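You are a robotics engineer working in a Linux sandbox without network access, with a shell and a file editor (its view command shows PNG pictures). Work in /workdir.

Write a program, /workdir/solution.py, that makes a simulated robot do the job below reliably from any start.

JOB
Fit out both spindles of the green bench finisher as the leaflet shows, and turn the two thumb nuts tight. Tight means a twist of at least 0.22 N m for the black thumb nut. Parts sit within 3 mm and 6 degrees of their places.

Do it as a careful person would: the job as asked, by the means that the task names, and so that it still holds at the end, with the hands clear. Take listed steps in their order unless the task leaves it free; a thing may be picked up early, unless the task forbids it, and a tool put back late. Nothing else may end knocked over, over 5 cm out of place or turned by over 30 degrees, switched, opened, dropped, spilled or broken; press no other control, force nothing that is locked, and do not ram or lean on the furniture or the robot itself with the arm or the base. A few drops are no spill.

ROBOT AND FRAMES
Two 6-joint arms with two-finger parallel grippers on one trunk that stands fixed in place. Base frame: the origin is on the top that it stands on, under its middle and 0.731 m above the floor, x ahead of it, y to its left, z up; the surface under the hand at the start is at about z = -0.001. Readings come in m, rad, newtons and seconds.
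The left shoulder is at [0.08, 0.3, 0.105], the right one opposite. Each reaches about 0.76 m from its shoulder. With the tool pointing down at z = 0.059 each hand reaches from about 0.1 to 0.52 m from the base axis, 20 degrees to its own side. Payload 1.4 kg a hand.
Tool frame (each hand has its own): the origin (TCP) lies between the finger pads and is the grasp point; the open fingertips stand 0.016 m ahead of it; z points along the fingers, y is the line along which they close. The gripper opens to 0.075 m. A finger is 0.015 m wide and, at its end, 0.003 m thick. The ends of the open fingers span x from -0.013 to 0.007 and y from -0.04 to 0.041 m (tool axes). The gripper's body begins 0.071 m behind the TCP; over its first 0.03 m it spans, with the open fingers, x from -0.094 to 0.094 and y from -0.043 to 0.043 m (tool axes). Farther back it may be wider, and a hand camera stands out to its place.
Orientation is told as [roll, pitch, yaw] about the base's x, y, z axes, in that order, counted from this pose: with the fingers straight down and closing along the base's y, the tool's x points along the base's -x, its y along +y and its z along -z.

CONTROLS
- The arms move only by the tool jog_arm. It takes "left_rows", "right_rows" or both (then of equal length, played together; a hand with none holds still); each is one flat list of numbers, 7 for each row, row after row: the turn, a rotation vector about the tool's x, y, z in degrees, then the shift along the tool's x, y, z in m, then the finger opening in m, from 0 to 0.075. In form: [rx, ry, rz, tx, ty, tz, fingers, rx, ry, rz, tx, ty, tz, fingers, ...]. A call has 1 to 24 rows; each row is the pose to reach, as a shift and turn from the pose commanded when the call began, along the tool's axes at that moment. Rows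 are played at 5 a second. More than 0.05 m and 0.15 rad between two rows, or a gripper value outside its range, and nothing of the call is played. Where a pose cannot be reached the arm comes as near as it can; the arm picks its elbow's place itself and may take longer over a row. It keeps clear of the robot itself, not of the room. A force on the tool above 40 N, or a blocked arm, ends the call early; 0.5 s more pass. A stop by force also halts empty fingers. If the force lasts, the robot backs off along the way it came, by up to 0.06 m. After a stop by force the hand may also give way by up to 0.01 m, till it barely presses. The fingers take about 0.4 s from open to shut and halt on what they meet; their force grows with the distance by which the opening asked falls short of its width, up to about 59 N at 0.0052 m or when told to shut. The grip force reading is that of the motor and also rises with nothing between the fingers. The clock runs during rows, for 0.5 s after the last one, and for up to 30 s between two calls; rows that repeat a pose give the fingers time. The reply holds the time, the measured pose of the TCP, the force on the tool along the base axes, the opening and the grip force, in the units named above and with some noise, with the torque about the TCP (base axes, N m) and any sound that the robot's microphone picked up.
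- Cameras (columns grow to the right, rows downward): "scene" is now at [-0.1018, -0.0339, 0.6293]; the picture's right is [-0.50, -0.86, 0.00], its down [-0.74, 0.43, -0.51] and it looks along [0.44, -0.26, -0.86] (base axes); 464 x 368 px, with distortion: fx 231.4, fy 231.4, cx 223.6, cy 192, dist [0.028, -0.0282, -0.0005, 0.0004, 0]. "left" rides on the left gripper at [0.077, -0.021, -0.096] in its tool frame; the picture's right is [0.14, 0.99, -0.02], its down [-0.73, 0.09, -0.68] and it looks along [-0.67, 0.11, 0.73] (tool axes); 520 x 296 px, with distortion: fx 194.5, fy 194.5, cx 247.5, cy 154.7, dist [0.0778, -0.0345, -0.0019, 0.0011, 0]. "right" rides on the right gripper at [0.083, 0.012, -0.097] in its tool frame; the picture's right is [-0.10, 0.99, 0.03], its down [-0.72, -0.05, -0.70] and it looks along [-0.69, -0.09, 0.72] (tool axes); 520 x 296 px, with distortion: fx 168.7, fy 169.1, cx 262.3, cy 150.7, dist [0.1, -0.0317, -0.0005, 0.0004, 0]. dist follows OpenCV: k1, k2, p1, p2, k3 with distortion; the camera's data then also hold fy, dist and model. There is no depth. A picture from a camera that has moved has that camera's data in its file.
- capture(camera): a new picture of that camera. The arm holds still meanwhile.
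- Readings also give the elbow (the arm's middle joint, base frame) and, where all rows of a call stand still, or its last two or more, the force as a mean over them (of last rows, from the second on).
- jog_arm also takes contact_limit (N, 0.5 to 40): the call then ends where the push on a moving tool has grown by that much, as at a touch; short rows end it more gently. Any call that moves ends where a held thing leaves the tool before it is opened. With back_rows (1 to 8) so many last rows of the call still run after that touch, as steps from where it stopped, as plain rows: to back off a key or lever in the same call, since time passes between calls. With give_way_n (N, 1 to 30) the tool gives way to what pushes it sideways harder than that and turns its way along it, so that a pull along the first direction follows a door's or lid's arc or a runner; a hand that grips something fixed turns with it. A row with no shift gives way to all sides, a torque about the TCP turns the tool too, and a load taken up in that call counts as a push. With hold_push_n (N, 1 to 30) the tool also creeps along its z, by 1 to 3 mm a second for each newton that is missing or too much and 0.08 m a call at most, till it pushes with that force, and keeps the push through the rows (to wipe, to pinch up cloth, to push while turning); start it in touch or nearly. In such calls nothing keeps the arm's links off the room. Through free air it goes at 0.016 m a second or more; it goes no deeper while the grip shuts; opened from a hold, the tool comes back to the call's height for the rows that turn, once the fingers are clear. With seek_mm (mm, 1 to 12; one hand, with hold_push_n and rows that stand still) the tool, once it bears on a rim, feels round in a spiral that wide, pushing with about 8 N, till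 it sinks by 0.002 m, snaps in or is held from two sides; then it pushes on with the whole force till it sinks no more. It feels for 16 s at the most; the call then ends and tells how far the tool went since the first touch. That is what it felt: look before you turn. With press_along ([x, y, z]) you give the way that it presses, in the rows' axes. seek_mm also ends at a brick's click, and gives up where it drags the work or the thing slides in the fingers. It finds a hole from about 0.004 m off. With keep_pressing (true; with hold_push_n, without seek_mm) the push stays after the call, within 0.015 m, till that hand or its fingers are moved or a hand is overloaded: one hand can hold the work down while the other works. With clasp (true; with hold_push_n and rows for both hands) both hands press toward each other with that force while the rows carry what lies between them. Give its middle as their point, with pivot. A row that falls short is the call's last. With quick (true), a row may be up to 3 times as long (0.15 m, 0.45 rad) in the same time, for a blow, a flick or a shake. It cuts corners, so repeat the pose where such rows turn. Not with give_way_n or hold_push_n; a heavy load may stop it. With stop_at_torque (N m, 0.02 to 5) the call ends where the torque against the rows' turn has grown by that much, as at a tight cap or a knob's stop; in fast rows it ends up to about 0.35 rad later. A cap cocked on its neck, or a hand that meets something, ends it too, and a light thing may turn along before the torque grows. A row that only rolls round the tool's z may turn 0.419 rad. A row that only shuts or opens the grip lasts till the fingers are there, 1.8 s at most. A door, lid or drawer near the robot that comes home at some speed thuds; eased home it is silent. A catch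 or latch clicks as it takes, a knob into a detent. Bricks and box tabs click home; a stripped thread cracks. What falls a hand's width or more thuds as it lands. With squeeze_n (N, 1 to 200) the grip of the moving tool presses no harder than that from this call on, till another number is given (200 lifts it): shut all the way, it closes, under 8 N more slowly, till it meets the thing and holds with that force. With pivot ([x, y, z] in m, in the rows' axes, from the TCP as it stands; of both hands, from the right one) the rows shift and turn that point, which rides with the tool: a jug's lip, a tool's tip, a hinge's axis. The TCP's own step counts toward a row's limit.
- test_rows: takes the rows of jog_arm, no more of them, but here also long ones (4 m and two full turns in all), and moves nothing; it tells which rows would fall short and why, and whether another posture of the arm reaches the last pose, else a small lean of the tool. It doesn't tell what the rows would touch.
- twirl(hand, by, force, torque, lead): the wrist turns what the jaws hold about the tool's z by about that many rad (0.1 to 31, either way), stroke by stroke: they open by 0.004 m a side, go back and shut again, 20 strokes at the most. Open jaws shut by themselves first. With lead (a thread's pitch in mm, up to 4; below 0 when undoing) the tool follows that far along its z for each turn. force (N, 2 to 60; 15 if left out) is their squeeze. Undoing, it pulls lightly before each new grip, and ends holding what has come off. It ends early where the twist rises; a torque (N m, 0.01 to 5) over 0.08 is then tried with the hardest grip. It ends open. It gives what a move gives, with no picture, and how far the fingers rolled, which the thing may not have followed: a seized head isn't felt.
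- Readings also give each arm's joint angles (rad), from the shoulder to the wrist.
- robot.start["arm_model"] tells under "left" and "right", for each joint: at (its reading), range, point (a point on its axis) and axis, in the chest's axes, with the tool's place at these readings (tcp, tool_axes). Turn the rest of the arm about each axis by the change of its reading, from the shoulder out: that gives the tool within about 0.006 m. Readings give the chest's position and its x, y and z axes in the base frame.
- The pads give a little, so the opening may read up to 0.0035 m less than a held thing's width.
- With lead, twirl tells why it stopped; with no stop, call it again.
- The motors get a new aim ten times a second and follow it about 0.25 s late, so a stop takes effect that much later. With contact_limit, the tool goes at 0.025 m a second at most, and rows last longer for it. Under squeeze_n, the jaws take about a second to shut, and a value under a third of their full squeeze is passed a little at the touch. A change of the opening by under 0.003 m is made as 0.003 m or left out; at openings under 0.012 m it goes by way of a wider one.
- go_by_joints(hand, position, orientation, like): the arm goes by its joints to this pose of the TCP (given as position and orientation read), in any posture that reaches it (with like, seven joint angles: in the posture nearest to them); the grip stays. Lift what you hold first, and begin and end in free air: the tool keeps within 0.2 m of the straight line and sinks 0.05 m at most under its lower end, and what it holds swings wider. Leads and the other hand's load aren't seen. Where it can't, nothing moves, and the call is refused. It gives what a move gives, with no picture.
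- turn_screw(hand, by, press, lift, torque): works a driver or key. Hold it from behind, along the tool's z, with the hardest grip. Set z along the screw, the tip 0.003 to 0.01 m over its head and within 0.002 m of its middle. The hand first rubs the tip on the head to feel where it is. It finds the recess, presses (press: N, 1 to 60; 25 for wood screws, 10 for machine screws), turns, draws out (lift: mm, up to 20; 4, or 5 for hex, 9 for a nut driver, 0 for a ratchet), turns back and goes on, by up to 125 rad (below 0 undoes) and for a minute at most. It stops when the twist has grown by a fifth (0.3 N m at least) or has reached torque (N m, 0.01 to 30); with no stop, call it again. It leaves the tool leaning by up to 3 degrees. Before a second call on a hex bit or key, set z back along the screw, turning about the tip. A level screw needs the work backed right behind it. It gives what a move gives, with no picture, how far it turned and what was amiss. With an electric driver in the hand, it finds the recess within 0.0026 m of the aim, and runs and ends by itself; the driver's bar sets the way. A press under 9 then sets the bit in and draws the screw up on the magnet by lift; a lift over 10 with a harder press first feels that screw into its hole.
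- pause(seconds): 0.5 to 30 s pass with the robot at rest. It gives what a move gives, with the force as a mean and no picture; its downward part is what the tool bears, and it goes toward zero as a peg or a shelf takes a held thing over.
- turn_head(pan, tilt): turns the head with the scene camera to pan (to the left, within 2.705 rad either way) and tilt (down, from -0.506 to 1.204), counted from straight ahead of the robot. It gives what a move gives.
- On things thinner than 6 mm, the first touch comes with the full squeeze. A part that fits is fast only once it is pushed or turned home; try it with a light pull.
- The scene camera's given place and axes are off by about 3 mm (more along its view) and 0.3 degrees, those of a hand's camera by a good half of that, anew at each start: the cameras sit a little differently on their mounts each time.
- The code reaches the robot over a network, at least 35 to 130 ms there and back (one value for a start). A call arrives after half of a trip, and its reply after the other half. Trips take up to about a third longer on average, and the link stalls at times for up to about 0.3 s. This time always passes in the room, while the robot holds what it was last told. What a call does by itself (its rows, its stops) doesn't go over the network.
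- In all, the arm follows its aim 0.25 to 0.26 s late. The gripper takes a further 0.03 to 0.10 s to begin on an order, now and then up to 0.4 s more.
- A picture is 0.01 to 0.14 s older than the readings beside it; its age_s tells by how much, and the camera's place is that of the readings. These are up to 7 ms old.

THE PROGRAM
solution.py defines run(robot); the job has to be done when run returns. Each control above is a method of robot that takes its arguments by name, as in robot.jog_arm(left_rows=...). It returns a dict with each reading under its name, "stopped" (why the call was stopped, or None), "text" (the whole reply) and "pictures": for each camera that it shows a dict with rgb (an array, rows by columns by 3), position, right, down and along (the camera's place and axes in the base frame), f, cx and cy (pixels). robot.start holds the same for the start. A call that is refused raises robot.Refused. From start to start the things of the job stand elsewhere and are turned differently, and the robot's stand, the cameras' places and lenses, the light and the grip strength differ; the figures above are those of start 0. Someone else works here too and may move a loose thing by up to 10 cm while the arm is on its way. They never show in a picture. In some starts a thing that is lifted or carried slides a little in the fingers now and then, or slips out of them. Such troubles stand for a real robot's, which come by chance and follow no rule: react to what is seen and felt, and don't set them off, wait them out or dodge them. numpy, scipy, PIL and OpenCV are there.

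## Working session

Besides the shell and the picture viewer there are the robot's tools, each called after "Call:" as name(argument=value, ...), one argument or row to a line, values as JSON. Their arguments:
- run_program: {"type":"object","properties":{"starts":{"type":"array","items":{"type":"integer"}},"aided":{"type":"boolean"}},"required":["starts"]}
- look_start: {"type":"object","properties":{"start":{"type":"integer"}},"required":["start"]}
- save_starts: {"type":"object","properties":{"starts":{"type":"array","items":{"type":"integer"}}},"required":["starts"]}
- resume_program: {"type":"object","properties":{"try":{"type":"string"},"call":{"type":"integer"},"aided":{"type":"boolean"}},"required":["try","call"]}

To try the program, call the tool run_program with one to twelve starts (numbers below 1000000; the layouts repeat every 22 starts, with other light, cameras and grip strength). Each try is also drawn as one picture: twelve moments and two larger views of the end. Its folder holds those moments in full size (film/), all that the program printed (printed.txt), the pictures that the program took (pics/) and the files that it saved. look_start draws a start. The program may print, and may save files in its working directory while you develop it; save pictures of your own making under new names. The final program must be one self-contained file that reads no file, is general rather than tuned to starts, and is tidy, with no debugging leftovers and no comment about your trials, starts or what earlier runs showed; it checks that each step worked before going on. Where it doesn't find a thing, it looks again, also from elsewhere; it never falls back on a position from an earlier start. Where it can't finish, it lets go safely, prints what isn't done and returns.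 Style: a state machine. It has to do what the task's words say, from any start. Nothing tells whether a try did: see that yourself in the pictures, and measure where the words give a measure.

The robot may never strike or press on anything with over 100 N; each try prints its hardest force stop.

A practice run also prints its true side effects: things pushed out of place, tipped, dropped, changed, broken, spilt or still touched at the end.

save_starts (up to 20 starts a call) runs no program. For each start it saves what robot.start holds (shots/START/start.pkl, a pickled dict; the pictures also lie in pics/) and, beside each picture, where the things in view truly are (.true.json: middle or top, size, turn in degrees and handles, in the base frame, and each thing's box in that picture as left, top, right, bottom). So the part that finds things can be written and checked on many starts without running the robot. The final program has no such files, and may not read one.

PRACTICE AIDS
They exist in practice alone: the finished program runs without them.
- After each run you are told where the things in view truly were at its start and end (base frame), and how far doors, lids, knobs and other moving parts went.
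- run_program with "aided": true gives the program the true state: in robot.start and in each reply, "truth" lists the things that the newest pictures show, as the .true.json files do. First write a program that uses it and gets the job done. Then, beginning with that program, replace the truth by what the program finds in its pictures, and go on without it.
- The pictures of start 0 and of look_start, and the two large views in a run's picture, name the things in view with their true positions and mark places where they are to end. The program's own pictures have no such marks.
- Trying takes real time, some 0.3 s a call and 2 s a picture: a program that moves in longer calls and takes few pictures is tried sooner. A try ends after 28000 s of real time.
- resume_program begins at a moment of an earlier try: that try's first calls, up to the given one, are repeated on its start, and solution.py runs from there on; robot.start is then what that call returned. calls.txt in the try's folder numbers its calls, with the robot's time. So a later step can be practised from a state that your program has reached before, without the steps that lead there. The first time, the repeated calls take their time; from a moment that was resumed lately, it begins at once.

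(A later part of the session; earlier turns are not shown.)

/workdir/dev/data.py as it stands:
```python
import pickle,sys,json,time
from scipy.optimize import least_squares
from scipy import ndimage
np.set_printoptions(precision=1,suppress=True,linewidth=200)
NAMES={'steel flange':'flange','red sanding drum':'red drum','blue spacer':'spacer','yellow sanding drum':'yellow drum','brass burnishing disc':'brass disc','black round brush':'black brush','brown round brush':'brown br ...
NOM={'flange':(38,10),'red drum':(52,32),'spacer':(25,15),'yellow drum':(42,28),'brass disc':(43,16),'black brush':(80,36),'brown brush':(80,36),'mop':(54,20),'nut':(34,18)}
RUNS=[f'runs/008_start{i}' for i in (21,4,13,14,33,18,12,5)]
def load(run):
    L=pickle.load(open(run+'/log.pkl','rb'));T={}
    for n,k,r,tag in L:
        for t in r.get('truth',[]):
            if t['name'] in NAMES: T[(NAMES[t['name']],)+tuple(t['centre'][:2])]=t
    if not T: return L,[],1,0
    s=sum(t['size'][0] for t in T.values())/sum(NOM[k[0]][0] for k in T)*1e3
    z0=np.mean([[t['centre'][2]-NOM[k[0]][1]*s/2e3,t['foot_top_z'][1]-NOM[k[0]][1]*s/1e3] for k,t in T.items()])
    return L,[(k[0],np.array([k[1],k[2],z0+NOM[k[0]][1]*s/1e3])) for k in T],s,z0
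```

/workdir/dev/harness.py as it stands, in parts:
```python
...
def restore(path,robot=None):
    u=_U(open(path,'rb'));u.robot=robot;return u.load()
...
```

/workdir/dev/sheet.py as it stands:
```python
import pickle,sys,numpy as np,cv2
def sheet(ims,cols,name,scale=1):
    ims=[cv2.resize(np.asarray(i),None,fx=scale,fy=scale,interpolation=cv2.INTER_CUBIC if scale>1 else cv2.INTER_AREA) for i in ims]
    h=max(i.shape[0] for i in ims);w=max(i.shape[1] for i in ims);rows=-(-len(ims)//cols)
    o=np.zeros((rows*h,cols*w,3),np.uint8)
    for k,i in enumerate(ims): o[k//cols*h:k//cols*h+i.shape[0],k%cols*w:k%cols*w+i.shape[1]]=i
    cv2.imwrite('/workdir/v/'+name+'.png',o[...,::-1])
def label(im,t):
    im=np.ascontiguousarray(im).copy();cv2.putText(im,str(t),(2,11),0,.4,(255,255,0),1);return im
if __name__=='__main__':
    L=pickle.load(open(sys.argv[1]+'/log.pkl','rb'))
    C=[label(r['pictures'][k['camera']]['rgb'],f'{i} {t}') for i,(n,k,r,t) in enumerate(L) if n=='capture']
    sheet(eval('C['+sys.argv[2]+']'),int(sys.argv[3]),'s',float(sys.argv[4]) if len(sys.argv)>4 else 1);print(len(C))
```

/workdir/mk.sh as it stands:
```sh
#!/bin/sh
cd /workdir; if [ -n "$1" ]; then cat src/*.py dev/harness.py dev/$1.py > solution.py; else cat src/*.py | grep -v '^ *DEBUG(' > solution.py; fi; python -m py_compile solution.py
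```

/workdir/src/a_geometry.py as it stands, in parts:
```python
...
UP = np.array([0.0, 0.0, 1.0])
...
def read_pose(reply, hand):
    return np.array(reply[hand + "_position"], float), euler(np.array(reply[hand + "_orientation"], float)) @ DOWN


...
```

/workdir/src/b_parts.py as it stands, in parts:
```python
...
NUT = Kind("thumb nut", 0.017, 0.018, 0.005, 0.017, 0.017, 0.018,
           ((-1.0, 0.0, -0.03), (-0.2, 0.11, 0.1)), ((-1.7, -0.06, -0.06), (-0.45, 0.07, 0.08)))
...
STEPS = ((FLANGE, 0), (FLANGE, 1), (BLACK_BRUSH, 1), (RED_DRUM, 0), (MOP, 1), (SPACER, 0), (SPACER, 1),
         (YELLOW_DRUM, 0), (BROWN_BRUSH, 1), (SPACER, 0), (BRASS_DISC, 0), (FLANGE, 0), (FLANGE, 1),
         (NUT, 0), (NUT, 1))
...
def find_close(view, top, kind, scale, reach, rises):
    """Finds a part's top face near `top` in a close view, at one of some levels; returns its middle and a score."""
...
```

```bash
cd /workdir && cat src/b_parts.py src/c_bench.py
```

```text
def trace(view, points, normals, tangents, reach):
    """Where the sharpest edge lies along each normal, and how clearly it runs along the tangent (0 to 1)."""
    steps = np.linspace(-reach, reach, 17)
    colours = view.sample(points[:, None] + normals[:, None] * steps[:, None])
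    slope = norm(ndimage.gaussian_filter1d(colours, 1.2, axis=1, order=1, mode="nearest"), axis=2)
    rows, peak = np.arange(len(points)), slope[:, 1:-1].argmax(axis=1) + 1
    before, at, after = (slope[rows, peak + k] for k in (-1, 0, 1))
    offset = steps[peak] + reach / 8 * np.clip(0.5 * (after - before) / np.maximum(2 * at - before - after, 1e-6), -1, 1)
    edge, step = points + normals * offset[:, None], 0.7 * view.grain(points[0])
    near = view.sample(edge + step * np.array([normals, -normals, tangents, -tangents]))
    across, along = np.sum((near[::2] - near[1::2]) ** 2, axis=2)
    noise = 0.08 * (near.mean(axis=(0, 2)) + 20)
    return offset, view.shows(edge) * np.maximum(across - along, 0) / (across + along + noise ** 2)


def fit_outline(view, points, normals, rounds=(2.5, 1.5)):
    """The level shift that lays an outline on the picture's edges, and how well each point then fits."""
    shift, grain = np.zeros(3), view.grain(points[0])
    terms = np.column_stack([normals[:, :2], np.ones(len(points))])
    for reach in rounds:
        offset, distinct = trace(view, points + shift, normals, np.cross(UP, normals), reach * max(grain, 0.0012))
        step = np.zeros(3)
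        for width in (2.0, 1.0, 0.6, 0.4, 0.4):
            weight = distinct / (1 + ((terms @ step - offset) / (width * grain)) ** 2)
            step = np.linalg.solve(terms.T * weight @ terms + np.diag([0.1, 0.1, 2.0]), terms.T * weight @ offset)
        shift[:2] += step[:2]
    step[2] = np.clip(step[2], -0.4 * grain, 0.4 * grain)
    return shift, distinct * np.exp(-((terms @ step - offset) / (0.4 * grain + 0.0005)) ** 2)


def fit_rings(view, centre, radii, rounds=(2.5, 1.5)):
    """The middle of concentric level circles near `centre`, and how well each circle shows."""
    normals = np.tile(spokes(40), (len(radii), 1))
    points = centre + normals * np.repeat(radii, 40)[:, None]
    shift, fit = fit_outline(view, points, normals, rounds)
    shown = view.shows(points + shift).reshape(-1, 40).sum(axis=1)
    return centre + shift, fit.reshape(-1, 40).sum(axis=1) / np.maximum(shown, 20)


def tone(colours):
    """Colours as brightness, red against green, and yellow against blue, on a log scale."""
    return np.log(colours + 12.0) @ np.array([[1 / 3, 1, 0.5], [1 / 3, -1, 0.5], [1 / 3, 0, -1]], np.float32)


# ---------------------------------------------------------------- the parts

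# Sizes in m, before the common scale of the set. `face` is the radius of the top face that shows round the
# hole, `grip` the radius and `wall` the height of what the fingers can hold. The tones of the top face and of
# the side (or the bristles) are counted from the tone of the table round the part, each as (lowest, highest).
Kind = namedtuple("Kind", "name radius height hole face grip wall top side")
WOOD = ((-0.05, 0.2, 0.35), (0.45, 0.42, 0.68))
RUBBER = ((-0.65, 0.02, 0.02), (-0.1, 0.12, 0.18))
FLANGE = Kind("flange", 0.019, 0.010, 0.0062, 0.019, 0.019, 0.010,
              ((-0.12, 0.0, 0.02), (0.55, 0.12, 0.2)), ((-0.5, -0.02, 0.0), (0.3, 0.1, 0.15)))
SPACER = Kind("spacer", 0.0125, 0.015, 0.0062, 0.0125, 0.0125, 0.015,
              ((-0.4, -0.45, -0.8), (0.3, -0.08, -0.27)), ((-1.4, -0.6, -0.9), (0.1, -0.05, -0.15)))
RED_DRUM = Kind("red drum", 0.026, 0.032, 0.0062, 0.025, 0.026, 0.032, RUBBER, ((-1.4, 0.25, 0.1), (-0.1, 0.9, 0.6)))
YELLOW_DRUM = Kind("yellow drum", 0.021, 0.028, 0.0062, 0.0195, 0.021, 0.028, RUBBER, ((-0.9, 0.1, 0.4), (0.3, 0.35, 1.4)))
BRASS_DISC = Kind("brass disc", 0.0215, 0.016, 0.0062, 0.0215, 0.0215, 0.016,
                  ((-0.7, 0.05, 0.6), (0.5, 0.4, 1.7)), ((-1.2, 0.12, 0.6), (0.3, 0.38, 1.7)))
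BLACK_BRUSH = Kind("black brush", 0.040, 0.036, 0.0062, 0.018, 0.018, 0.013, WOOD, ((-1.6, 0.0, -0.02), (-0.5, 0.13, 0.12)))
BROWN_BRUSH = Kind("brown brush", 0.040, 0.036, 0.0062, 0.018, 0.018, 0.013, WOOD, ((-1.2, 0.25, 0.3), (-0.3, 0.47, 0.55)))
MOP = Kind("mop", 0.027, 0.020, 0.0062, 0.027, 0.027, 0.020,
           ((0.4, 0.02, 0.0), (1.1, 0.11, 0.16)), ((-0.3, 0.0, 0.0), (1.0, 0.11, 0.2)))
NUT = Kind("thumb nut", 0.017, 0.018, 0.005, 0.017, 0.017, 0.018,
           ((-1.0, 0.0, -0.03), (-0.2, 0.11, 0.1)), ((-1.7, -0.06, -0.06), (-0.45, 0.07, 0.08)))
KINDS = (FLANGE, SPACER, RED_DRUM, YELLOW_DRUM, BRASS_DISC, BLACK_BRUSH, BROWN_BRUSH, MOP, NUT)
SOFT = (RED_DRUM, YELLOW_DRUM, MOP)

# The leaflet's steps: a part and its spindle (0 is the left one, for sanding; 1 the right one, for polishing).
SIDES = ("left", "right")
STEPS = ((FLANGE, 0), (FLANGE, 1), (BLACK_BRUSH, 1), (RED_DRUM, 0), (MOP, 1), (SPACER, 0), (SPACER, 1),
         (YELLOW_DRUM, 0), (BROWN_BRUSH, 1), (SPACER, 0), (BRASS_DISC, 0), (FLANGE, 0), (FLANGE, 1),
         (NUT, 0), (NUT, 1))


def tone_at(view, points):
    """The middle tone at those points that a view shows, counted from the table's."""
    shown = view.shows(points)
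    return np.median(tone(view.sample(points[shown])), axis=0) - view.table_tone if shown.sum() > 2 else np.full(3, np.nan)


def tone_misfit(seen, bounds):
    return np.nansum(((seen - np.clip(seen, *bounds)) / [0.25, 0.1, 0.15]) ** 2)


def face_tone(view, top, kind, scale):
    return tone_at(view, top + spokes(32) * (kind.hole + kind.face) / 2 * scale)


def tone_match(view, top, kind, scale):
    """How well the colours round `top` suit a kind of part, from 0 to 1."""
    ways = spokes(32)
    around = tone_at(view, top + (ways * (kind.radius + 0.012) - UP * kind.height / 2) * scale)
    light = np.clip(np.nan_to_num(around), -0.6, 0.3) * [1, 0, 0]
    misfit = tone_misfit(face_tone(view, top, kind, scale) - light, kind.top)
    if kind.grip < kind.radius:
        misfit += tone_misfit(tone_at(view, top + (ways * 0.77 * kind.radius - UP * kind.wall) * scale) - light, kind.side)
    else:
        rim = top + ways[np.argsort(ways @ (top - view.position))[:10]] * (kind.radius - 0.0008) * scale
        sight = view.position - rim[0]
        wall_pixels = kind.height * (sight @ unit(rim[0] - top)) / sight[2] / view.grain(top)
        wall = [tone_at(view, rim - UP * share * kind.height * scale) - light for share in (0.0, 0.4)]
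        misfit += np.clip(wall_pixels / 4, 0.05, 1) * min(12, *(tone_misfit(seen, kind.side) for seen in wall))
    return np.exp(-0.5 * misfit)


def ring_finder(view, grid, usable):
    """A function that scores, for a radius, how well a ring of edges runs round each point of a level grid."""
    cell = norm(grid[1, 0] - grid[0, 0])
    flat = cv2.GaussianBlur(np.log(view.sample(grid) + 15), (0, 0), 0.8)
    across, along = cv2.Sobel(flat, -1, 1, 0) / 8, cv2.Sobel(flat, -1, 0, 1) / 8
    a, b, c = (across * across).mean(axis=2), (along * along).mean(axis=2), (across * along).mean(axis=2)
    straight, slanted = (usable * field / (a + b + 0.02 ** 2) for field in (a - b, 2 * c))

    def ring(radius):
        radius = radius / cell
        y, x = np.mgrid[-int(radius + 3):int(radius + 4), -int(radius + 3):int(radius + 4)]
        weight = np.exp(-0.5 * ((np.hypot(x, y) - radius) / 0.7) ** 2)
        kernel = weight / weight.sum() * np.exp(2j * np.arctan2(y, x))
        return cv2.filter2D(straight, -1, kernel.real.copy()) + cv2.filter2D(slanted, -1, kernel.imag.copy())

    return ring


def ring_candidates(view, grid, usable, scale):
    """Places on a level grid that have two concentric rings of edges round them."""
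    ring = ring_finder(view, grid, usable)
    hole = np.maximum(ring(0.0048 * scale), ring(0.0063 * scale))
    rim = np.max([ring(radius * scale) for radius in np.arange(0.0125, 0.03, 0.0015)], axis=0)
    score = np.maximum(hole, 0) * rim * usable
    return grid[(score == ndimage.maximum_filter(score, 13)) & (score > 0.12)]


def find_close(view, top, kind, scale, reach, rises):
    """Finds a part's top face near `top` in a close view, at one of some levels; returns its middle and a score."""
    steps = np.arange(-1, 1, 0.0006 / (kind.face * scale + reach + 0.003)) * (kind.face * scale + reach + 0.003)
    grid = top + lattice(steps, steps, [0.0])
    ring, near = ring_finder(view, grid, view.shows(grid)), norm(grid - top, axis=2) < reach
    best = (top, -1.0)
    for rise in rises:
        zoom = scale * (view.position[2] - top[2]) / (view.position[2] - top[2] - rise)
        score = near * (0.35 * ring(kind.hole * zoom) + 0.65 * ring(kind.face * zoom)) - 5 * abs(rise)
        if score.max() > best[1]:
            i, j = np.unravel_index(score.argmax(), score.shape)
            weight = np.maximum(score[i - 1:i + 2, j - 1:j + 2] - 0.7 * score.max(), 1e-9)
            best = view.slide(np.tensordot(weight, grid[i - 1:i + 2, j - 1:j + 2]) / weight.sum(), top[2] + rise), score.max()
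    return best


def judge(view, point, table, scale):
    """For each kind of part that may lie on the line of sight through `point`: its score and its top's middle."""
    verdicts = {}
    for kind in KINDS:
        top = view.slide(point, table + kind.height * scale)
        if tone_match(view, top, kind, scale) > 0.05:
            top, (hole, face) = fit_rings(view, top, np.array([kind.hole, kind.face]) * scale)
            verdicts[kind] = (hole ** 0.35 * face ** 0.65 * tone_match(view, top, kind, scale), top)
    return verdicts


# ---------------------------------------------------------------- the bench

# The finisher in its own frame, before the common scale.
BODY = np.array([0.110, 0.256, 0.050])
SCREWS = lattice([-0.043, 0.043], [-0.1175, 0.1175], [0.051]).reshape(-1, 3)
SPINDLES = np.array([[0.0, 0.072, 0.0], [0.0, -0.072, 0.0]])
COLLAR, TIP, SHAFT_RADIUS = 0.058, 0.200, 0.0053
LEAFLET_LEAN, LEAFLET_LENGTH = 0.48, 0.30
CLUTTER_HEIGHT = 0.045
CELL = 0.002
PLAN = lattice(np.arange(-0.02, 0.72, CELL), np.arange(-0.84, 0.44, CELL), [0.0])

# A mark's point `local` lies in the plane through the camera that has this `normal`, in the camera's axes.
Sighting = namedtuple("Sighting", "view local normal spread")


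class Mark:
    """Something on the table whose place is fitted to its sightings."""

    def __init__(self, place, yaw=0.0):
        self.pose = np.array([place[0], place[1], yaw])
        self.sightings = []

    def sight(self, view, local, point, across=None, pixels=0.3):
        """Notes that the mark's point `local` shows at `point`; with `across`, in that direction only."""
        ray = unit((point - view.position) @ view.axes)
        first = unit(np.cross(ray, [0, 1, 0])) if across is None else across @ view.axes
        spread = np.hypot(pixels / view.focal[0], 0.0004 / norm(point - view.position))
        for normal in [first, np.cross(ray, first)] if across is None else [first]:
            self.sightings.append(Sighting(view, local, normal, spread))


class Part(Mark):
    def __init__(self, place):
        super().__init__(place)
        self.ballots, self.votes = [], dict.fromkeys(KINDS, 0.0)
        self.misses = 0
        self.present = True

    def vote(self, ballots):
        """Counts ballots (kind, place, weight). Those from different sides agree only on a kind of the right height."""
        self.ballots += ballots
        for kind in KINDS:
            own = np.array([[*place[:2], weight] for voted, place, weight in self.ballots if voted == kind]).reshape(-1, 3)
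            agreement = 1 / (1 + (norm(own[:, None, :2] - own[:, :2], axis=2) / 0.005) ** 2)
            self.votes[kind] = np.max(agreement @ own[:, 2], initial=0.0)

    @property
    def kind(self):
        return max(KINDS, key=self.votes.get)

    @property
    def belief(self):
        return self.votes[self.kind] * 0.5 ** self.misses


class Bench:
    """All that is known of the table and the things on it, and of the errors of the arms and cameras."""

    def __init__(self, rigs):
        self.rigs = rigs
        self.table, self.scale = -0.005, 1.0
        self.views, self.parts = [], []
        self.finisher = self.leaflet = self.rack = self.clutter = None
        self.stacks = ([], [])

    # -------- where things are

    def locate(self, mark, local):
        return np.array([*mark.pose[:2], self.table]) + self.scale * local @ rot(2, mark.pose[2]).T

    def top(self, part):
        return self.locate(part, UP * part.kind.height)

    def spindle(self, side, height=TIP):
        return self.locate(self.finisher, SPINDLES[side] + UP * height)

    def seat(self, side):
        """Where the next part comes to rest on a spindle."""
        return self.spindle(side, COLLAR + sum(kind.height for kind in self.stacks[side]))

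    def loose(self, kind=None, belief=0.6):
        """The parts that lie on the table, the surest first."""
        found = [p for p in self.parts if p.present and p.belief >= belief and kind in (None, p.kind)]
        return sorted(found, key=lambda part: -part.belief)

    def body(self):
        return Box(self.locate(self.finisher, UP * BODY / 2), rot(2, self.finisher.pose[2]), BODY * self.scale / 2)

    def shape(self, kind, top):
        return [Post(top, kind.grip * self.scale)] + (
            [Post(top - UP * kind.wall * self.scale, kind.radius * self.scale)] if kind.grip < kind.radius else [])

    def stack(self, side, kinds=None):
        """The parts on a spindle, as obstacles."""
        kinds = kinds or self.stacks[side]
        tops = COLLAR + np.cumsum([kind.height for kind in kinds])
        return [post for kind, top in zip(kinds, tops) for post in self.shape(kind, self.spindle(side, top))]

    def bounds(self):
        """The wall behind the leaflet, and the back of the next work place on the left."""
        axes = rot(2, self.finisher.pose[2])
        return [Box(self.leaflet.middle + axes @ middle, axes, np.ones(3)) for middle in ([1.12, 0, 0], [0.88, 1.48, 0])]

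    # -------- fitting

    def adjust(self, rounds=4):
        """Fits the errors of the rigs, the table's height, the scale and all places to the sightings."""
        marks = [mark for mark in [self.finisher] + self.parts if mark.sightings]
        sightings = [sighting for mark in marks for sighting in mark.sightings]
        if not sightings:
            return
        names = list(self.rigs)
        views = sorted(dict.fromkeys(s.view for s in sightings), key=lambda view: names.index(view.camera))
        states = {name: np.array([view.state for view in views if view.camera == name]) for name in names}
        rigs = {name: rig for name, rig in self.rigs.items() if len(states[name])}
        of_view = np.array([views.index(s.view) for s in sightings])
        of_mark = np.repeat(np.arange(len(marks)), [len(mark.sightings) for mark in marks])
        local = np.array([UP * marks[m].kind.height if s.local is None else s.local for m, s in zip(of_mark, sightings)])
        normal = np.array([s.normal / s.spread for s in sightings])
        spread = np.concatenate([[0.004, 0.04]] + [rig.SPREAD.ravel() for rig in rigs.values()])
        ends = np.cumsum([2] + [rig.SPREAD.size for rig in rigs.values()])

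        def misfit(values, poses):
            cameras = [rig.camera(states[name], values[:, a:b].reshape((-1, 1) + rig.SPREAD.shape))
                       for (name, rig), a, b in zip(rigs.items(), ends, ends[1:])]
            position, axes = (np.concatenate(column, axis=1)[:, of_view] for column in zip(*cameras))
            points = poses[..., of_mark, :] * [1, 1, 0] + UP * (values[:, None, :1] - 0.005)
            points = points + (1 + values[:, None, 1:2]) * apply(rot(2, poses[..., of_mark, 2]), local)
            return np.sum(unit(points - position) * apply(axes, normal), axis=-1)

        values = np.concatenate([[self.table + 0.005, self.scale - 1]] + [rig.errors.ravel() for rig in rigs.values()])
        poses, count = np.array([mark.pose for mark in marks]), len(values)
        for tolerance in np.geomspace(rounds ** 2 / 3, 2.0, rounds):
            tried = misfit(values + 1e-6 * np.eye(count + 1, count, -1), poses)
            slopes = np.zeros((len(sightings), count + poses.size))
            slopes[:, :count] = (tried[1:] - tried[0]).T / 1e-6
            for k, moved in enumerate(misfit(values[None], poses + 1e-6 * np.eye(3)[:, None])):
                slopes[np.arange(len(sightings)), count + 3 * of_mark + k] = (moved - tried[0]) / 1e-6
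            weighted = slopes.T / (1 + (tried[0] / tolerance) ** 2)
            stiffness = np.concatenate([spread ** -2, np.full(poses.size, 0.05 ** -2)])
            pull = stiffness * np.concatenate([values, np.zeros(poses.size)])
            step = np.linalg.solve(weighted @ slopes + np.diag(stiffness), weighted @ tried[0] + pull)
            values, poses = values - step[:count], poses - step[count:].reshape(-1, 3)
        self.table, self.scale = values[0] - 0.005, values[1] + 1
        for rig, a, b in zip(rigs.values(), ends, ends[1:]):
            rig.errors = values[a:b].reshape(rig.SPREAD.shape)
        for mark, pose in zip(marks, poses):
            mark.pose = pose
        for view in self.views:
            self.place(view)

    def place(self, view):
        rig = self.rigs[view.camera]
        view.position, view.axes = rig.camera(view.state, rig.errors)

    # -------- reading pictures

    def mask(self, view):
        """Marks what hides the table in a view, and notes the table's tone there."""
        for box in [self.body()] + ([self.leaflet] if self.leaflet else []):
            view.cover(box.cloud())
        for side in (0, 1):
            for post in self.stack(side) + [Post(self.spindle(side), SHAFT_RADIUS)]:
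                view.cover(np.linspace(self.spindle(side, COLLAR), post.top, 8)[:, None] + spokes(16) * post.radius)
        self.note_table_tone(view)

    def note_table_tone(self, view):
        points = PLAN[::5, ::5].reshape(-1, 3) + UP * self.table
        points = points[(points[:, 0] > 0.1) & (points[:, 1] > -0.6) & (points[:, 1] < 0.2)]
        points = points[view.shows(points) & (unit(view.position - points)[:, 2] > 0.35)]
        view.table_tone = np.median(tone(view.sample(points) if len(points) > 20 else view.rgb.reshape(-1, 3)), axis=0)

    def detect(self, view):
        """The verdicts on everything in a view that looks like a part lying on the table."""
        grid = lattice(np.arange(-0.02, 0.72, 0.0015), np.arange(-0.78, 0.34, 0.0015), [self.table + 0.018])
        usable = view.shows(grid) & (unit(view.position - grid)[..., 2] > 0.45)
        if usable.sum() < 500:
            return []
        window = ndimage.find_objects(usable.astype(int))[0]
        found = [judge(view, point, self.table, self.scale)
                 for point in ring_candidates(view, grid[window], usable[window], self.scale)]
        kept = []
        for verdicts in sorted(filter(None, found), key=lambda v: -max(score for score, _ in v.values())):
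            kind = max(verdicts, key=lambda k: verdicts[k][0])
            score, top = verdicts[kind]
            if score > 0.33 and all(norm((top - other)[:2]) > 0.8 * (kind.radius + k.radius) for k, other, _ in kept):
                kept.append((kind, top, verdicts))
        return kept

    def absorb(self, view, doubt=0.012):
        """Takes in a view whose camera may be off by `doubt` on the table: updates the parts and all errors."""
        clear = view.free.copy()
        if view not in self.views:
            self.views.append(view)
        if doubt > 0.02:
            self.mask(view)
            for part, top, _ in self.match(view, doubt):
                if part:
                    part.sight(view, None, top)
            self.adjust(8)
            self.forget(view)
            view.free = clear.copy()
        self.sight_finisher(view)
        self.mask(view)
        seen = []
        for part, top, verdicts in self.match(view, min(doubt, 0.012)):
            if part is None:
                part = Part(top)
                self.parts.append(part)
            sharpness = min(2.0, 0.004 / view.grain(top))
            part.vote([(kind, place, max(score - 0.25, 0) * sharpness) for kind, (score, place) in verdicts.items()])
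            score, top = verdicts.get(part.kind, (0.3, top))
            part.sight(view, None, top, pixels=0.18 / max(score, 0.1))
            part.misses = 0
            seen.append(part)
        for part in self.loose(belief=0):
            if part not in seen and self.in_plain_view(view, part):
                part.misses += 1
                part.present = part.belief > 0.05
        view.free = clear
        self.adjust()
        self.merge_doubles()
        return seen

    def merge_doubles(self):
        parts = self.loose(belief=0)
        for k, part in enumerate(parts):
            for surer in parts[:k]:
                if part.present and surer.present and norm(part.pose[:2] - surer.pose[:2]) < 0.018:
                    surer.vote(part.ballots)
                    surer.sightings += part.sightings
                    surer.misses = min(surer.misses, part.misses)
                    part.present, part.sightings = False, []

    def forget(self, view):
        for mark in [self.finisher] + self.parts:
            mark.sightings = [sighting for sighting in mark.sightings if sighting.view is not view]

    def in_plain_view(self, view, part):
        top = self.top(part)
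        return (view.camera != "scene" and unit(view.position - top)[2] > 0.65
                and view.shows(top + spokes(12) * part.kind.face * [[[0.3]], [[1.2]]]).all())

    def match(self, view, doubt):
        """Pairs what a view shows with the known parts, allowing for one common shift."""
        found, known = self.detect(view), self.loose(belief=0)
        if not found or not known:
            return [(None, top, verdicts) for _, top, verdicts in found]
        tops = [self.top(part) for part in known]
        shifts = np.array([[view.slide(top, other[2]) - other for other in tops] for _, top, _ in found])
        alike = np.array([[part.kind in verdicts or part.belief < 1 for part in known] for _, _, verdicts in found])
        near = np.vstack([shifts[alike & (norm(shifts, axis=2) < doubt)], np.zeros(3)])
        support = np.exp(-(norm(near[:, None] - near, axis=2) / (0.25 * doubt)) ** 2).sum(axis=1)
        gaps = np.where(alike, norm(shifts - near[support.argmax()], axis=2), 1.0)
        return [(known[row.argmin()] if row.min() < 0.006 + 0.2 * doubt else None, top, verdicts)
                for row, (_, top, verdicts) in zip(gaps, found)]

    def sight_finisher(self, view):
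        """Notes where a view shows the finisher's four screws."""
        steps = np.arange(-14, 15) * 0.0008
        for local in SCREWS:
            grid = self.locate(self.finisher, local + lattice(steps, steps, [0.0]))
            if view.shows(grid).all() and unit(view.position - grid[14, 14])[2] > 0.5:
                pale = np.log(view.sample(grid) @ [0.5, 0, 0.5] + 12)
                soft = ndimage.gaussian_filter(pale, 2.0)
                around = [ndimage.shift(soft, 8 * way[:2], order=1, mode="nearest") for way in spokes(8)]
                spot = (soft - np.max(around, axis=0))[7:-7, 7:-7]
                if spot.max() > 0.08:
                    i, j = np.unravel_index(spot.argmax(), spot.shape)
                    window = np.s_[i + 2:i + 13, j + 2:j + 13]
                    weight = np.maximum(soft[window] - soft[i + 7, j + 7] + 0.6 * spot.max(), 0)
                    self.finisher.sight(view, local, np.tensordot(weight, grid[window]) / weight.sum())

    def find_finisher(self):
        """Fits the finisher's outline to the green in the views; tells whether it is there."""
        area = PLAN[90:310, 60:470]
        for view in self.views:
            self.note_table_tone(view)
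        levels = [self.mosaic(area + UP * (self.table + z)) @ [0, -0.75, 0.5] for z in (0.008, BODY[2])]
        green = np.clip(ndimage.grey_closing(np.minimum(*levels), 7) / 0.04 - 2.2, -1, 1).astype(np.float32)
        offsets = lattice(*[np.arange(-80, 81) * CELL] * 2, [0.0])
        best = (0.0,)
        for yaw, scale in lattice(np.arange(-0.3, 0.301, 0.015), np.arange(0.92, 1.09, 0.02)).reshape(-1, 2):
            outline = np.clip(0.5 - Box(0, rot(2, yaw), BODY * scale / 2).distance(offsets) / CELL, 0, 1)
            fit = cv2.filter2D(green, -1, outline)
            if fit.max() > max(best[0], 0.3 * outline.sum()):
                best = fit.max(), Mark(area.reshape(-1, 3)[fit.argmax()], yaw), scale
        if best[0]:
            _, self.finisher, self.scale = best
        return best[0] > 0

    def mosaic(self, grid):
        """The tones on a level grid, counted from the table's, as most views agree on them."""
        layers = [np.where((view.shows(grid) & (unit(view.position - grid)[..., 2] > 0.5))[..., None],
                           tone(view.sample(grid)) - view.table_tone, np.inf) for view in self.views]
        layers = np.sort(layers, axis=0)
        middle = np.take_along_axis(layers, np.maximum(np.isfinite(layers).sum(axis=0)[None] - 1, 0) // 2, axis=0)[0]
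        return np.where(np.isfinite(middle), middle, 0.0)

    def find_edge(self, heading, reaches, span, contrast):
        """The straight edge on the table, seen from the finisher toward `heading`, with the greatest contrast."""
        best = (-np.inf,)
        for yaw in self.finisher.pose[2] + heading + np.arange(-0.12, 0.121, 0.015):
            grid = self.locate(self.finisher, 0 * UP) + lattice(reaches, span, [0.0]) @ rot(2, yaw).T
            tones = self.mosaic(grid)
            step = contrast((tones[3:] + tones[2:-1] - tones[1:-2] - tones[:-3]) / 2).mean(axis=1)
            if step.max() > best[0]:
                best = step.max(), grid[step.argmax() + 1:step.argmax() + 3].mean(axis=(0, 1)), rot(2, yaw)
        return best[1:]

    def find_surroundings(self):
        """Finds the leaflet behind the finisher, the rack beyond the table's right edge and the clutter."""
        foot, axes = self.find_edge(0, np.arange(0.085, 0.19, CELL), np.arange(-0.14, 0.141, 0.01),
                                    lambda step: np.clip(step[..., 0], -0.5, 0.5))
        span = np.arange(-0.32, 0.321, 0.004)
        strips = self.mosaic(foot + lattice([-0.008, -0.005, 0.004, 0.006], span, [0.0]) @ axes.T)[..., 0]
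        paper = np.cumsum(np.clip(strips[2:].mean(axis=0) - strips[:2].mean(axis=0), 0, 0.4) - 0.2)
        ends = span[[paper[:len(span) // 2].argmin(), len(span) // 2 + paper[len(span) // 2:].argmax()]]
        half = np.array([0.004, np.ptp(ends) / 2 + 0.002, LEAFLET_LENGTH / 2])
        axes = axes @ rot(1, LEAFLET_LEAN)
        self.leaflet = Box(foot + axes @ [half[0], ends.mean() + 0.002, half[2]], axes, half)

        edge, axes = self.find_edge(-np.pi / 2, np.arange(0.30, 0.42, CELL), np.arange(-0.3, 0.2, 0.015),
                                    lambda step: np.clip(step[..., 1] + step[..., 2], -0.4, 0.4))
        self.rack = Box(edge + axes[:, 0] * 0.515, axes, np.array([0.5, 2.0, 2.0]))

        grid = PLAN[::2, ::2] + UP * (self.table + 0.012)
        tones = self.mosaic(grid)
        odd = (tones[..., 1] + tones[..., 2] > 0.25) | (tones[..., 0] < -0.8)
        odd &= (grid - self.locate(self.finisher, 0 * UP)) @ self.body().axes[:, 1] > 0.2
        odd &= (grid - self.leaflet.middle) @ self.leaflet.axes[:, 1] > half[1] + 0.02 - (grid[..., 0] < foot[0] - 0.03)
        for part in self.loose():
            odd &= Post(self.top(part) + UP, part.kind.radius * self.scale).distance(grid) > 0.006
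        odd = ndimage.binary_opening(ndimage.binary_closing(odd), iterations=3)
        self.clutter = Clutter(ndimage.distance_transform_edt(~odd) * 2 * CELL - CELL, self.table + CLUTTER_HEIGHT)

    def review(self):
        """Reads all pictures again, now that the cameras' errors and the scale are known."""
        self.parts = [part for part in self.parts if part.present]
        for part in self.parts:
            earlier, part.ballots = part.ballots, []
            part.vote([(kind, place, 0.1 * weight) for kind, place, weight in earlier])
        for view in self.views:
            self.forget(view)
            self.absorb(view)


class Clutter(namedtuple("Clutter", "aside top")):
    """Other things on the table, as a map of the level distance from them."""

    def distance(self, points):
        cell = np.rint((points[..., :2] - PLAN[0, 0, :2]) / (2 * CELL)).astype(int)
        cell = np.clip(cell, 0, np.array(self.aside.shape) - 1)
        return np.maximum(self.aside[cell[..., 0], cell[..., 1]], points[..., 2] - self.top)
```

```bash
cd /workdir && sed -n 226,234p runs/026_start1029/calls.txt | cut -c1-150; cat > solution.py <<'EOF'
import numpy as np
def run(robot):
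    def show(r):
        print(r.get('clock'), np.round(np.array(r['right_position'])*1e3), r['right_width'], [(t['name'][:6],(np.array(t['centre'])*1e3).round().astype(int).tolist(),t['tilt'],t['yaw']) for t in r.get('truth',[]) if abs(t['centre'][0]-.383)<.01 and abs(t['centre'][1]+.277)<.01])
    show(robot.start)
    for k in range(8):
        show(robot.pause(seconds=0.5))
    robot.capture(camera='right')
EOF
```

```text
226 389.1 s jog_arm
227 390.8 s jog_arm
228 392.2 s jog_arm
229 394.8 s jog_arm
230 395.8 s jog_arm
231 395.9 s capture
232 403.8 s jog_arm
233 407.4 s jog_arm
234 407.5 s capture
```

Call:
resume_program(
  try="026_start1029",
  call=228,
  aided=true,
)

```text
start 1029: the program ran to its end; ended at 401 s after 9 calls; force stops 0; side effects: fn coarse01 is still touched; picture: runs/027_start1029/film.png
truly, at the start (base frame, m): steel flange middle [0.139, -0.509, -0.002], turned 178.0 degrees; red sanding drum middle [0.274, -0.092, 0.009], turned 62.0 degrees; blue spacer middle [0.591, -0.053, 0.0], turned 148.0 degrees; yellow sanding drum middle [0.173, -0.087, 0.007], turned 180.0 degrees; blue spacer middle [0.467, -0.231, 0.0], turned 158.0 degrees; brass burnishing disc middle [0.184, -0.247, 0.001], turned -145.0 degrees; steel flange middle [0.423, -0.074, -0.002], turned -172.0 degrees; black round brush middle [0.281, -0.269, 0.011], turned -164.0 degrees; white felt mop middle [0.155, -0.625, 0.003], turned -76.0 degrees; blue spacer middle [0.176, -0.359, 0.0], turned -103.0 degrees; brown round brush middle [0.313, -0.562, 0.011], turned -129.0 degrees; steel flange middle [0.453, -0.621, -0.002], turned -28.0 degrees; black thumb nut middle [0.387, -0.147, 0.002], turned 30.0 degrees; black thumb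 nut middle [0.562, -0.632, 0.002], turned 60.0 degrees; pink heel cup middle [0.414, 0.249, 0.018], turned 5.0 degrees; pink buckle strap middle [0.427, 0.166, 0.024], turned 5.0 degrees
truly, at the end (base frame, m): red sanding drum middle [0.382, -0.276, 0.077], turned -138.0 degrees; blue spacer middle [0.591, -0.053, 0.0], turned 148.0 degrees; yellow sanding drum middle [0.173, -0.087, 0.007], turned 180.0 degrees; blue spacer middle [0.467, -0.231, 0.0], turned 158.0 degrees; brass burnishing disc middle [0.184, -0.247, 0.001], turned -145.0 degrees; steel flange middle [0.423, -0.074, -0.002], turned -172.0 degrees; steel flange middle [0.465, -0.348, -0.002], turned -152.0 degrees; black round brush middle [0.393, -0.42, 0.079], turned -177.0 degrees; white felt mop middle [0.393, -0.421, 0.107], turned -21.0 degrees; blue spacer middle [0.383, -0.276, 0.161], turned 87.0 degrees; black thumb nut middle [0.387, -0.147, 0.002], turned 30.0 degrees; finisher leaflet middle [0.615, -0.33, 0.129], turned -85.0 degrees; right black outsole middle [0.251, 0.253, 0.011], turned -1.0 degrees; pink heel cup middle [0.414, 0.249, 0.018], turned 5.0 degrees; right cork midsole middle [0.287, 0.144, -0.001], turned 7.0 degrees; right cream footbed middle [0.302, 0.046, -0.003], turned -1.0 degrees
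392.2 [ 384. -286.  110.] 0.0387 [('red sa', [382, -276, 77], 1, -138.0), ('blue s', [382, -277, 101], 1, 78.0), ('steel ', [382, -277, 56], 1, 18.0)]
393.2 [ 385. -286.  110.] 0.0387 [('red sa', [382, -276, 77], 1, -138.0), ('blue s', [383, -276, 107], 0, 87.0), ('steel ', [382, -277, 56], 1, 18.0)]
394.3 [ 385. -286.  110.] 0.0387 [('red sa', [382, -276, 77], 1, -138.0), ('blue s', [383, -276, 114], 0, 87.0), ('steel ', [382, -277, 56], 1, 18.0)]
395.4 [ 385. -286.  110.] 0.0387 [('red sa', [382, -276, 77], 1, -138.0), ('blue s', [383, -276, 122], 0, 87.0), ('steel ', [382, -277, 56], 1, 18.0)]
396.5 [ 385. -286.  110.] 0.0387 [('red sa', [382, -276, 77], 1, -138.0), ('blue s', [383, -276, 130], 0, 87.0), ('steel ', [382, -277, 56], 1, 18.0)]
397.6 [ 385. -286.  110.] 0.0387 [('red sa', [382, -276, 77], 1, -138.0), ('blue s', [383, -276, 138], 0, 87.0), ('steel ', [382, -277, 56], 1, 18.0)]
398.7 [ 385. -286.  110.] 0.0387 [('red sa', [382, -276, 77], 1, -138.0), ('blue s', [383, -276, 145], 0, 87.0), ('steel ', [382, -277, 56], 1, 18.0)]
399.8 [ 385. -286.  110.] 0.0387 [('red sa', [382, -276, 77], 1, -138.0), ('blue s', [383, -276, 153], 0, 87.0), ('steel ', [382, -277, 56], 1, 18.0)]
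400.9 [ 385. -286.  110.] 0.0387 [('red sa', [382, -276, 77], 1, -138.0), ('blue s', [383, -276, 161], 0, 87.0), ('steel ', [382, -277, 56], 1, 18.0)]
```

```bash
cd /workdir && cat dev/lib.py dev/full.py; cat > dev/t39.py <<'EOF'
exec(open('dev/lib.py').read())
import glob
rows=[]
for d in sorted(sum([glob.glob(f'runs/{n}_start*') for n in sys.argv[1:]],[])):
    try: K=restore(d+'/kept.pkl')
    except Exception as e: print(d,e);continue
    for k in K:
        if k[0]!='on': continue
        _,view,side,stack,tip,top,scale=k
        kind=[kk for kk,s in STEPS if s==side][len(stack)]
        if kind==NUT: continue
        s0=find_close(view,top,kind,scale,0.006,[0.0])[1]
        S=[(find_close(view,top+UP*r,kind,scale,0.006,[0.0])[1],r) for r in np.arange(0,tip[2]-top[2]+.005,0.005)]
        s,r=max(S)
        rows.append((r,s-s0,s,s0,kind.name,len(stack),d))
rows.sort(reverse=True)
print(len(rows))
for r in rows[:25]: print(*[round(x,3) if isinstance(x,(float,np.floating)) else x for x in r])
EOF
python dev/t39.py 023 024 025 026
```

```text
import os;os.environ['OMP_NUM_THREADS']=os.environ['OPENBLAS_NUM_THREADS']='1'
import glob
for _f in sorted(glob.glob('/workdir/src/*.py'))+['/workdir/dev/data.py','/workdir/dev/harness.py']: exec(compile(open(_f).read(),_f,'exec'))
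exec(open('/workdir/dev/sheet.py').read().split("if __name__")[0])
cv2.setNumThreads(1)
def run(robot): drive(robot)
runs/024_start1 [Errno 2] No such file or directory: 'runs/024_start1/kept.pkl'
386
0.095 0.016 0.403 0.387 red drum 1 runs/026_start1033
0.09 0.106 0.512 0.407 spacer 2 runs/026_start1033
0.05 0.14 0.726 0.585 spacer 4 runs/026_start1033
0.035 0.101 0.621 0.52 spacer 4 runs/023_start4
0.035 0.064 0.568 0.504 spacer 4 runs/026_start1032
0.03 0.184 0.551 0.368 spacer 2 runs/026_start1029
0.03 0.1 0.604 0.504 spacer 4 runs/025_start28
0.03 0.078 0.717 0.639 spacer 4 runs/025_start35
0.03 0.071 0.615 0.544 spacer 4 runs/023_start14
0.03 0.049 0.761 0.713 black brush 1 runs/026_start1016
0.03 0.048 0.435 0.386 spacer 2 runs/026_start1022
0.03 0.037 0.521 0.484 spacer 4 runs/026_start1022
0.03 0.027 0.542 0.514 spacer 4 runs/023_start0
0.025 0.143 0.587 0.445 spacer 4 runs/025_start55
0.025 0.13 0.638 0.507 spacer 4 runs/026_start1016
0.025 0.13 0.562 0.432 spacer 4 runs/026_start1028
0.025 0.116 0.578 0.462 spacer 4 runs/023_start17
0.025 0.113 0.611 0.498 spacer 4 runs/025_start31
0.025 0.111 0.608 0.498 spacer 4 runs/023_start10
0.025 0.111 0.712 0.602 spacer 4 runs/026_start1015
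0.025 0.101 0.635 0.533 spacer 4 runs/025_start27
0.025 0.098 0.579 0.481 spacer 4 runs/026_start1013
0.025 0.073 0.639 0.565 spacer 4 runs/026_start1018
0.025 0.067 0.698 0.631 spacer 4 runs/025_start41
0.025 0.066 0.71 0.644 spacer 4 runs/025_start37/workdir/src/b_parts.py:147: RuntimeWarning: invalid value encountered in divide
  best = view.slide(np.tensordot(weight, grid[i - 1:i + 2, j - 1:j + 2]) / weight.sum(), top[2] + rise), score.max()
```

```bash
cd /workdir && cat > dev/x_chatter.py <<'EOF'
def run(robot):
    rng=np.random.default_rng(1);turn=read_pose(robot.start,'right')[1];out=open('rel.txt','w')
    def sp(r):
        T=[t for t in r['truth'] if 'spacer' in t['name'] and abs(t['centre'][0]-.383)<.01 and abs(t['centre'][1]+.277)<.01]
        return T[0] if T else None
    def move(d,w,n=2,**k): return robot.jog_arm(right_rows=[0,0,0,*(d@turn).tolist(),w]*n,**k)
    ev=0
    for k in range(400):
        d=np.array([*rng.normal(0,.003,2),rng.uniform(-.004,.02)])
        a=move(d,0.0);b=move(0*d,0.0387,5);t=sp(b)
        if t is None: print('gone',k);break
        c=move(-d,0.0387,1);c=move(0*d,0.0,3,squeeze_n=35)
        print(k,*(d*1e3).round(1),*a['right_ft_force'],*(np.array(sp(a)['centre'])*1e3).round(),sp(a)['tilt'],*(np.array(t['centre'])*1e3).round(),round(sp(c)['centre'][2]*1e3),file=out,flush=True)
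        if t['centre'][2]>.104:
            ev+=1;b=move(0*d,0.0387,5);print('event',k,(d*1e3).round(1),t['centre'],sp(c)['centre'],sp(b)['centre']);move(0*d,0.0,3,squeeze_n=35)
    print('events',ev)
EOF
./mk.sh x_chatter
```

```text
(no output)
```

Call:
resume_program(
  try="026_start1029",
  call=227,
  aided=true,
)

```text
start 1029: the program ran to its end; ended at 2582 s after 1600 calls; force stops 0; side effects: fn spacer13 is still touched; picture: runs/028_start1029/film.png
truly, at the start (base frame, m): steel flange middle [0.139, -0.509, -0.002], turned 178.0 degrees; red sanding drum middle [0.274, -0.092, 0.009], turned 62.0 degrees; blue spacer middle [0.591, -0.053, 0.0], turned 148.0 degrees; yellow sanding drum middle [0.173, -0.087, 0.007], turned 180.0 degrees; blue spacer middle [0.467, -0.231, 0.0], turned 158.0 degrees; brass burnishing disc middle [0.184, -0.247, 0.001], turned -145.0 degrees; steel flange middle [0.423, -0.074, -0.002], turned -172.0 degrees; black round brush middle [0.281, -0.269, 0.011], turned -164.0 degrees; white felt mop middle [0.155, -0.625, 0.003], turned -76.0 degrees; blue spacer middle [0.176, -0.359, 0.0], turned -103.0 degrees; brown round brush middle [0.313, -0.562, 0.011], turned -129.0 degrees; steel flange middle [0.453, -0.621, -0.002], turned -28.0 degrees; black thumb nut middle [0.387, -0.147, 0.002], turned 30.0 degrees; black thumb nut middle [0.562, -0.632, 0.002], turned 60.0 degrees; pink heel cup middle [0.414, 0.249, 0.018], turned 5.0 degrees; pink buckle strap middle [0.427, 0.166, 0.024], turned 5.0 degrees
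truly, at the end (base frame, m): red sanding drum middle [0.381, -0.277, 0.077], turned -178.0 degrees; blue spacer middle [0.591, -0.053, 0.0], turned 148.0 degrees; yellow sanding drum middle [0.173, -0.087, 0.007], turned 180.0 degrees; blue spacer middle [0.467, -0.231, 0.0], turned 158.0 degrees; brass burnishing disc middle [0.184, -0.247, 0.001], turned -145.0 degrees; steel flange middle [0.423, -0.074, -0.002], turned -172.0 degrees; steel flange middle [0.465, -0.348, -0.002], turned -152.0 degrees; black round brush middle [0.393, -0.42, 0.079], turned -177.0 degrees; white felt mop middle [0.393, -0.421, 0.107], turned -21.0 degrees; blue spacer middle [0.382, -0.277, 0.101], turned 67.0 degrees; black thumb nut middle [0.387, -0.147, 0.002], turned 30.0 degrees; finisher leaflet middle [0.615, -0.33, 0.129], turned -85.0 degrees; right black outsole middle [0.251, 0.253, 0.011], turned -1.0 degrees; pink heel cup middle [0.414, 0.249, 0.018], turned 5.0 degrees; right cork midsole middle [0.287, 0.144, -0.001], turned 7.0 degrees; right cream footbed middle [0.302, 0.046, -0.003], turned -1.0 degrees
events 0
```

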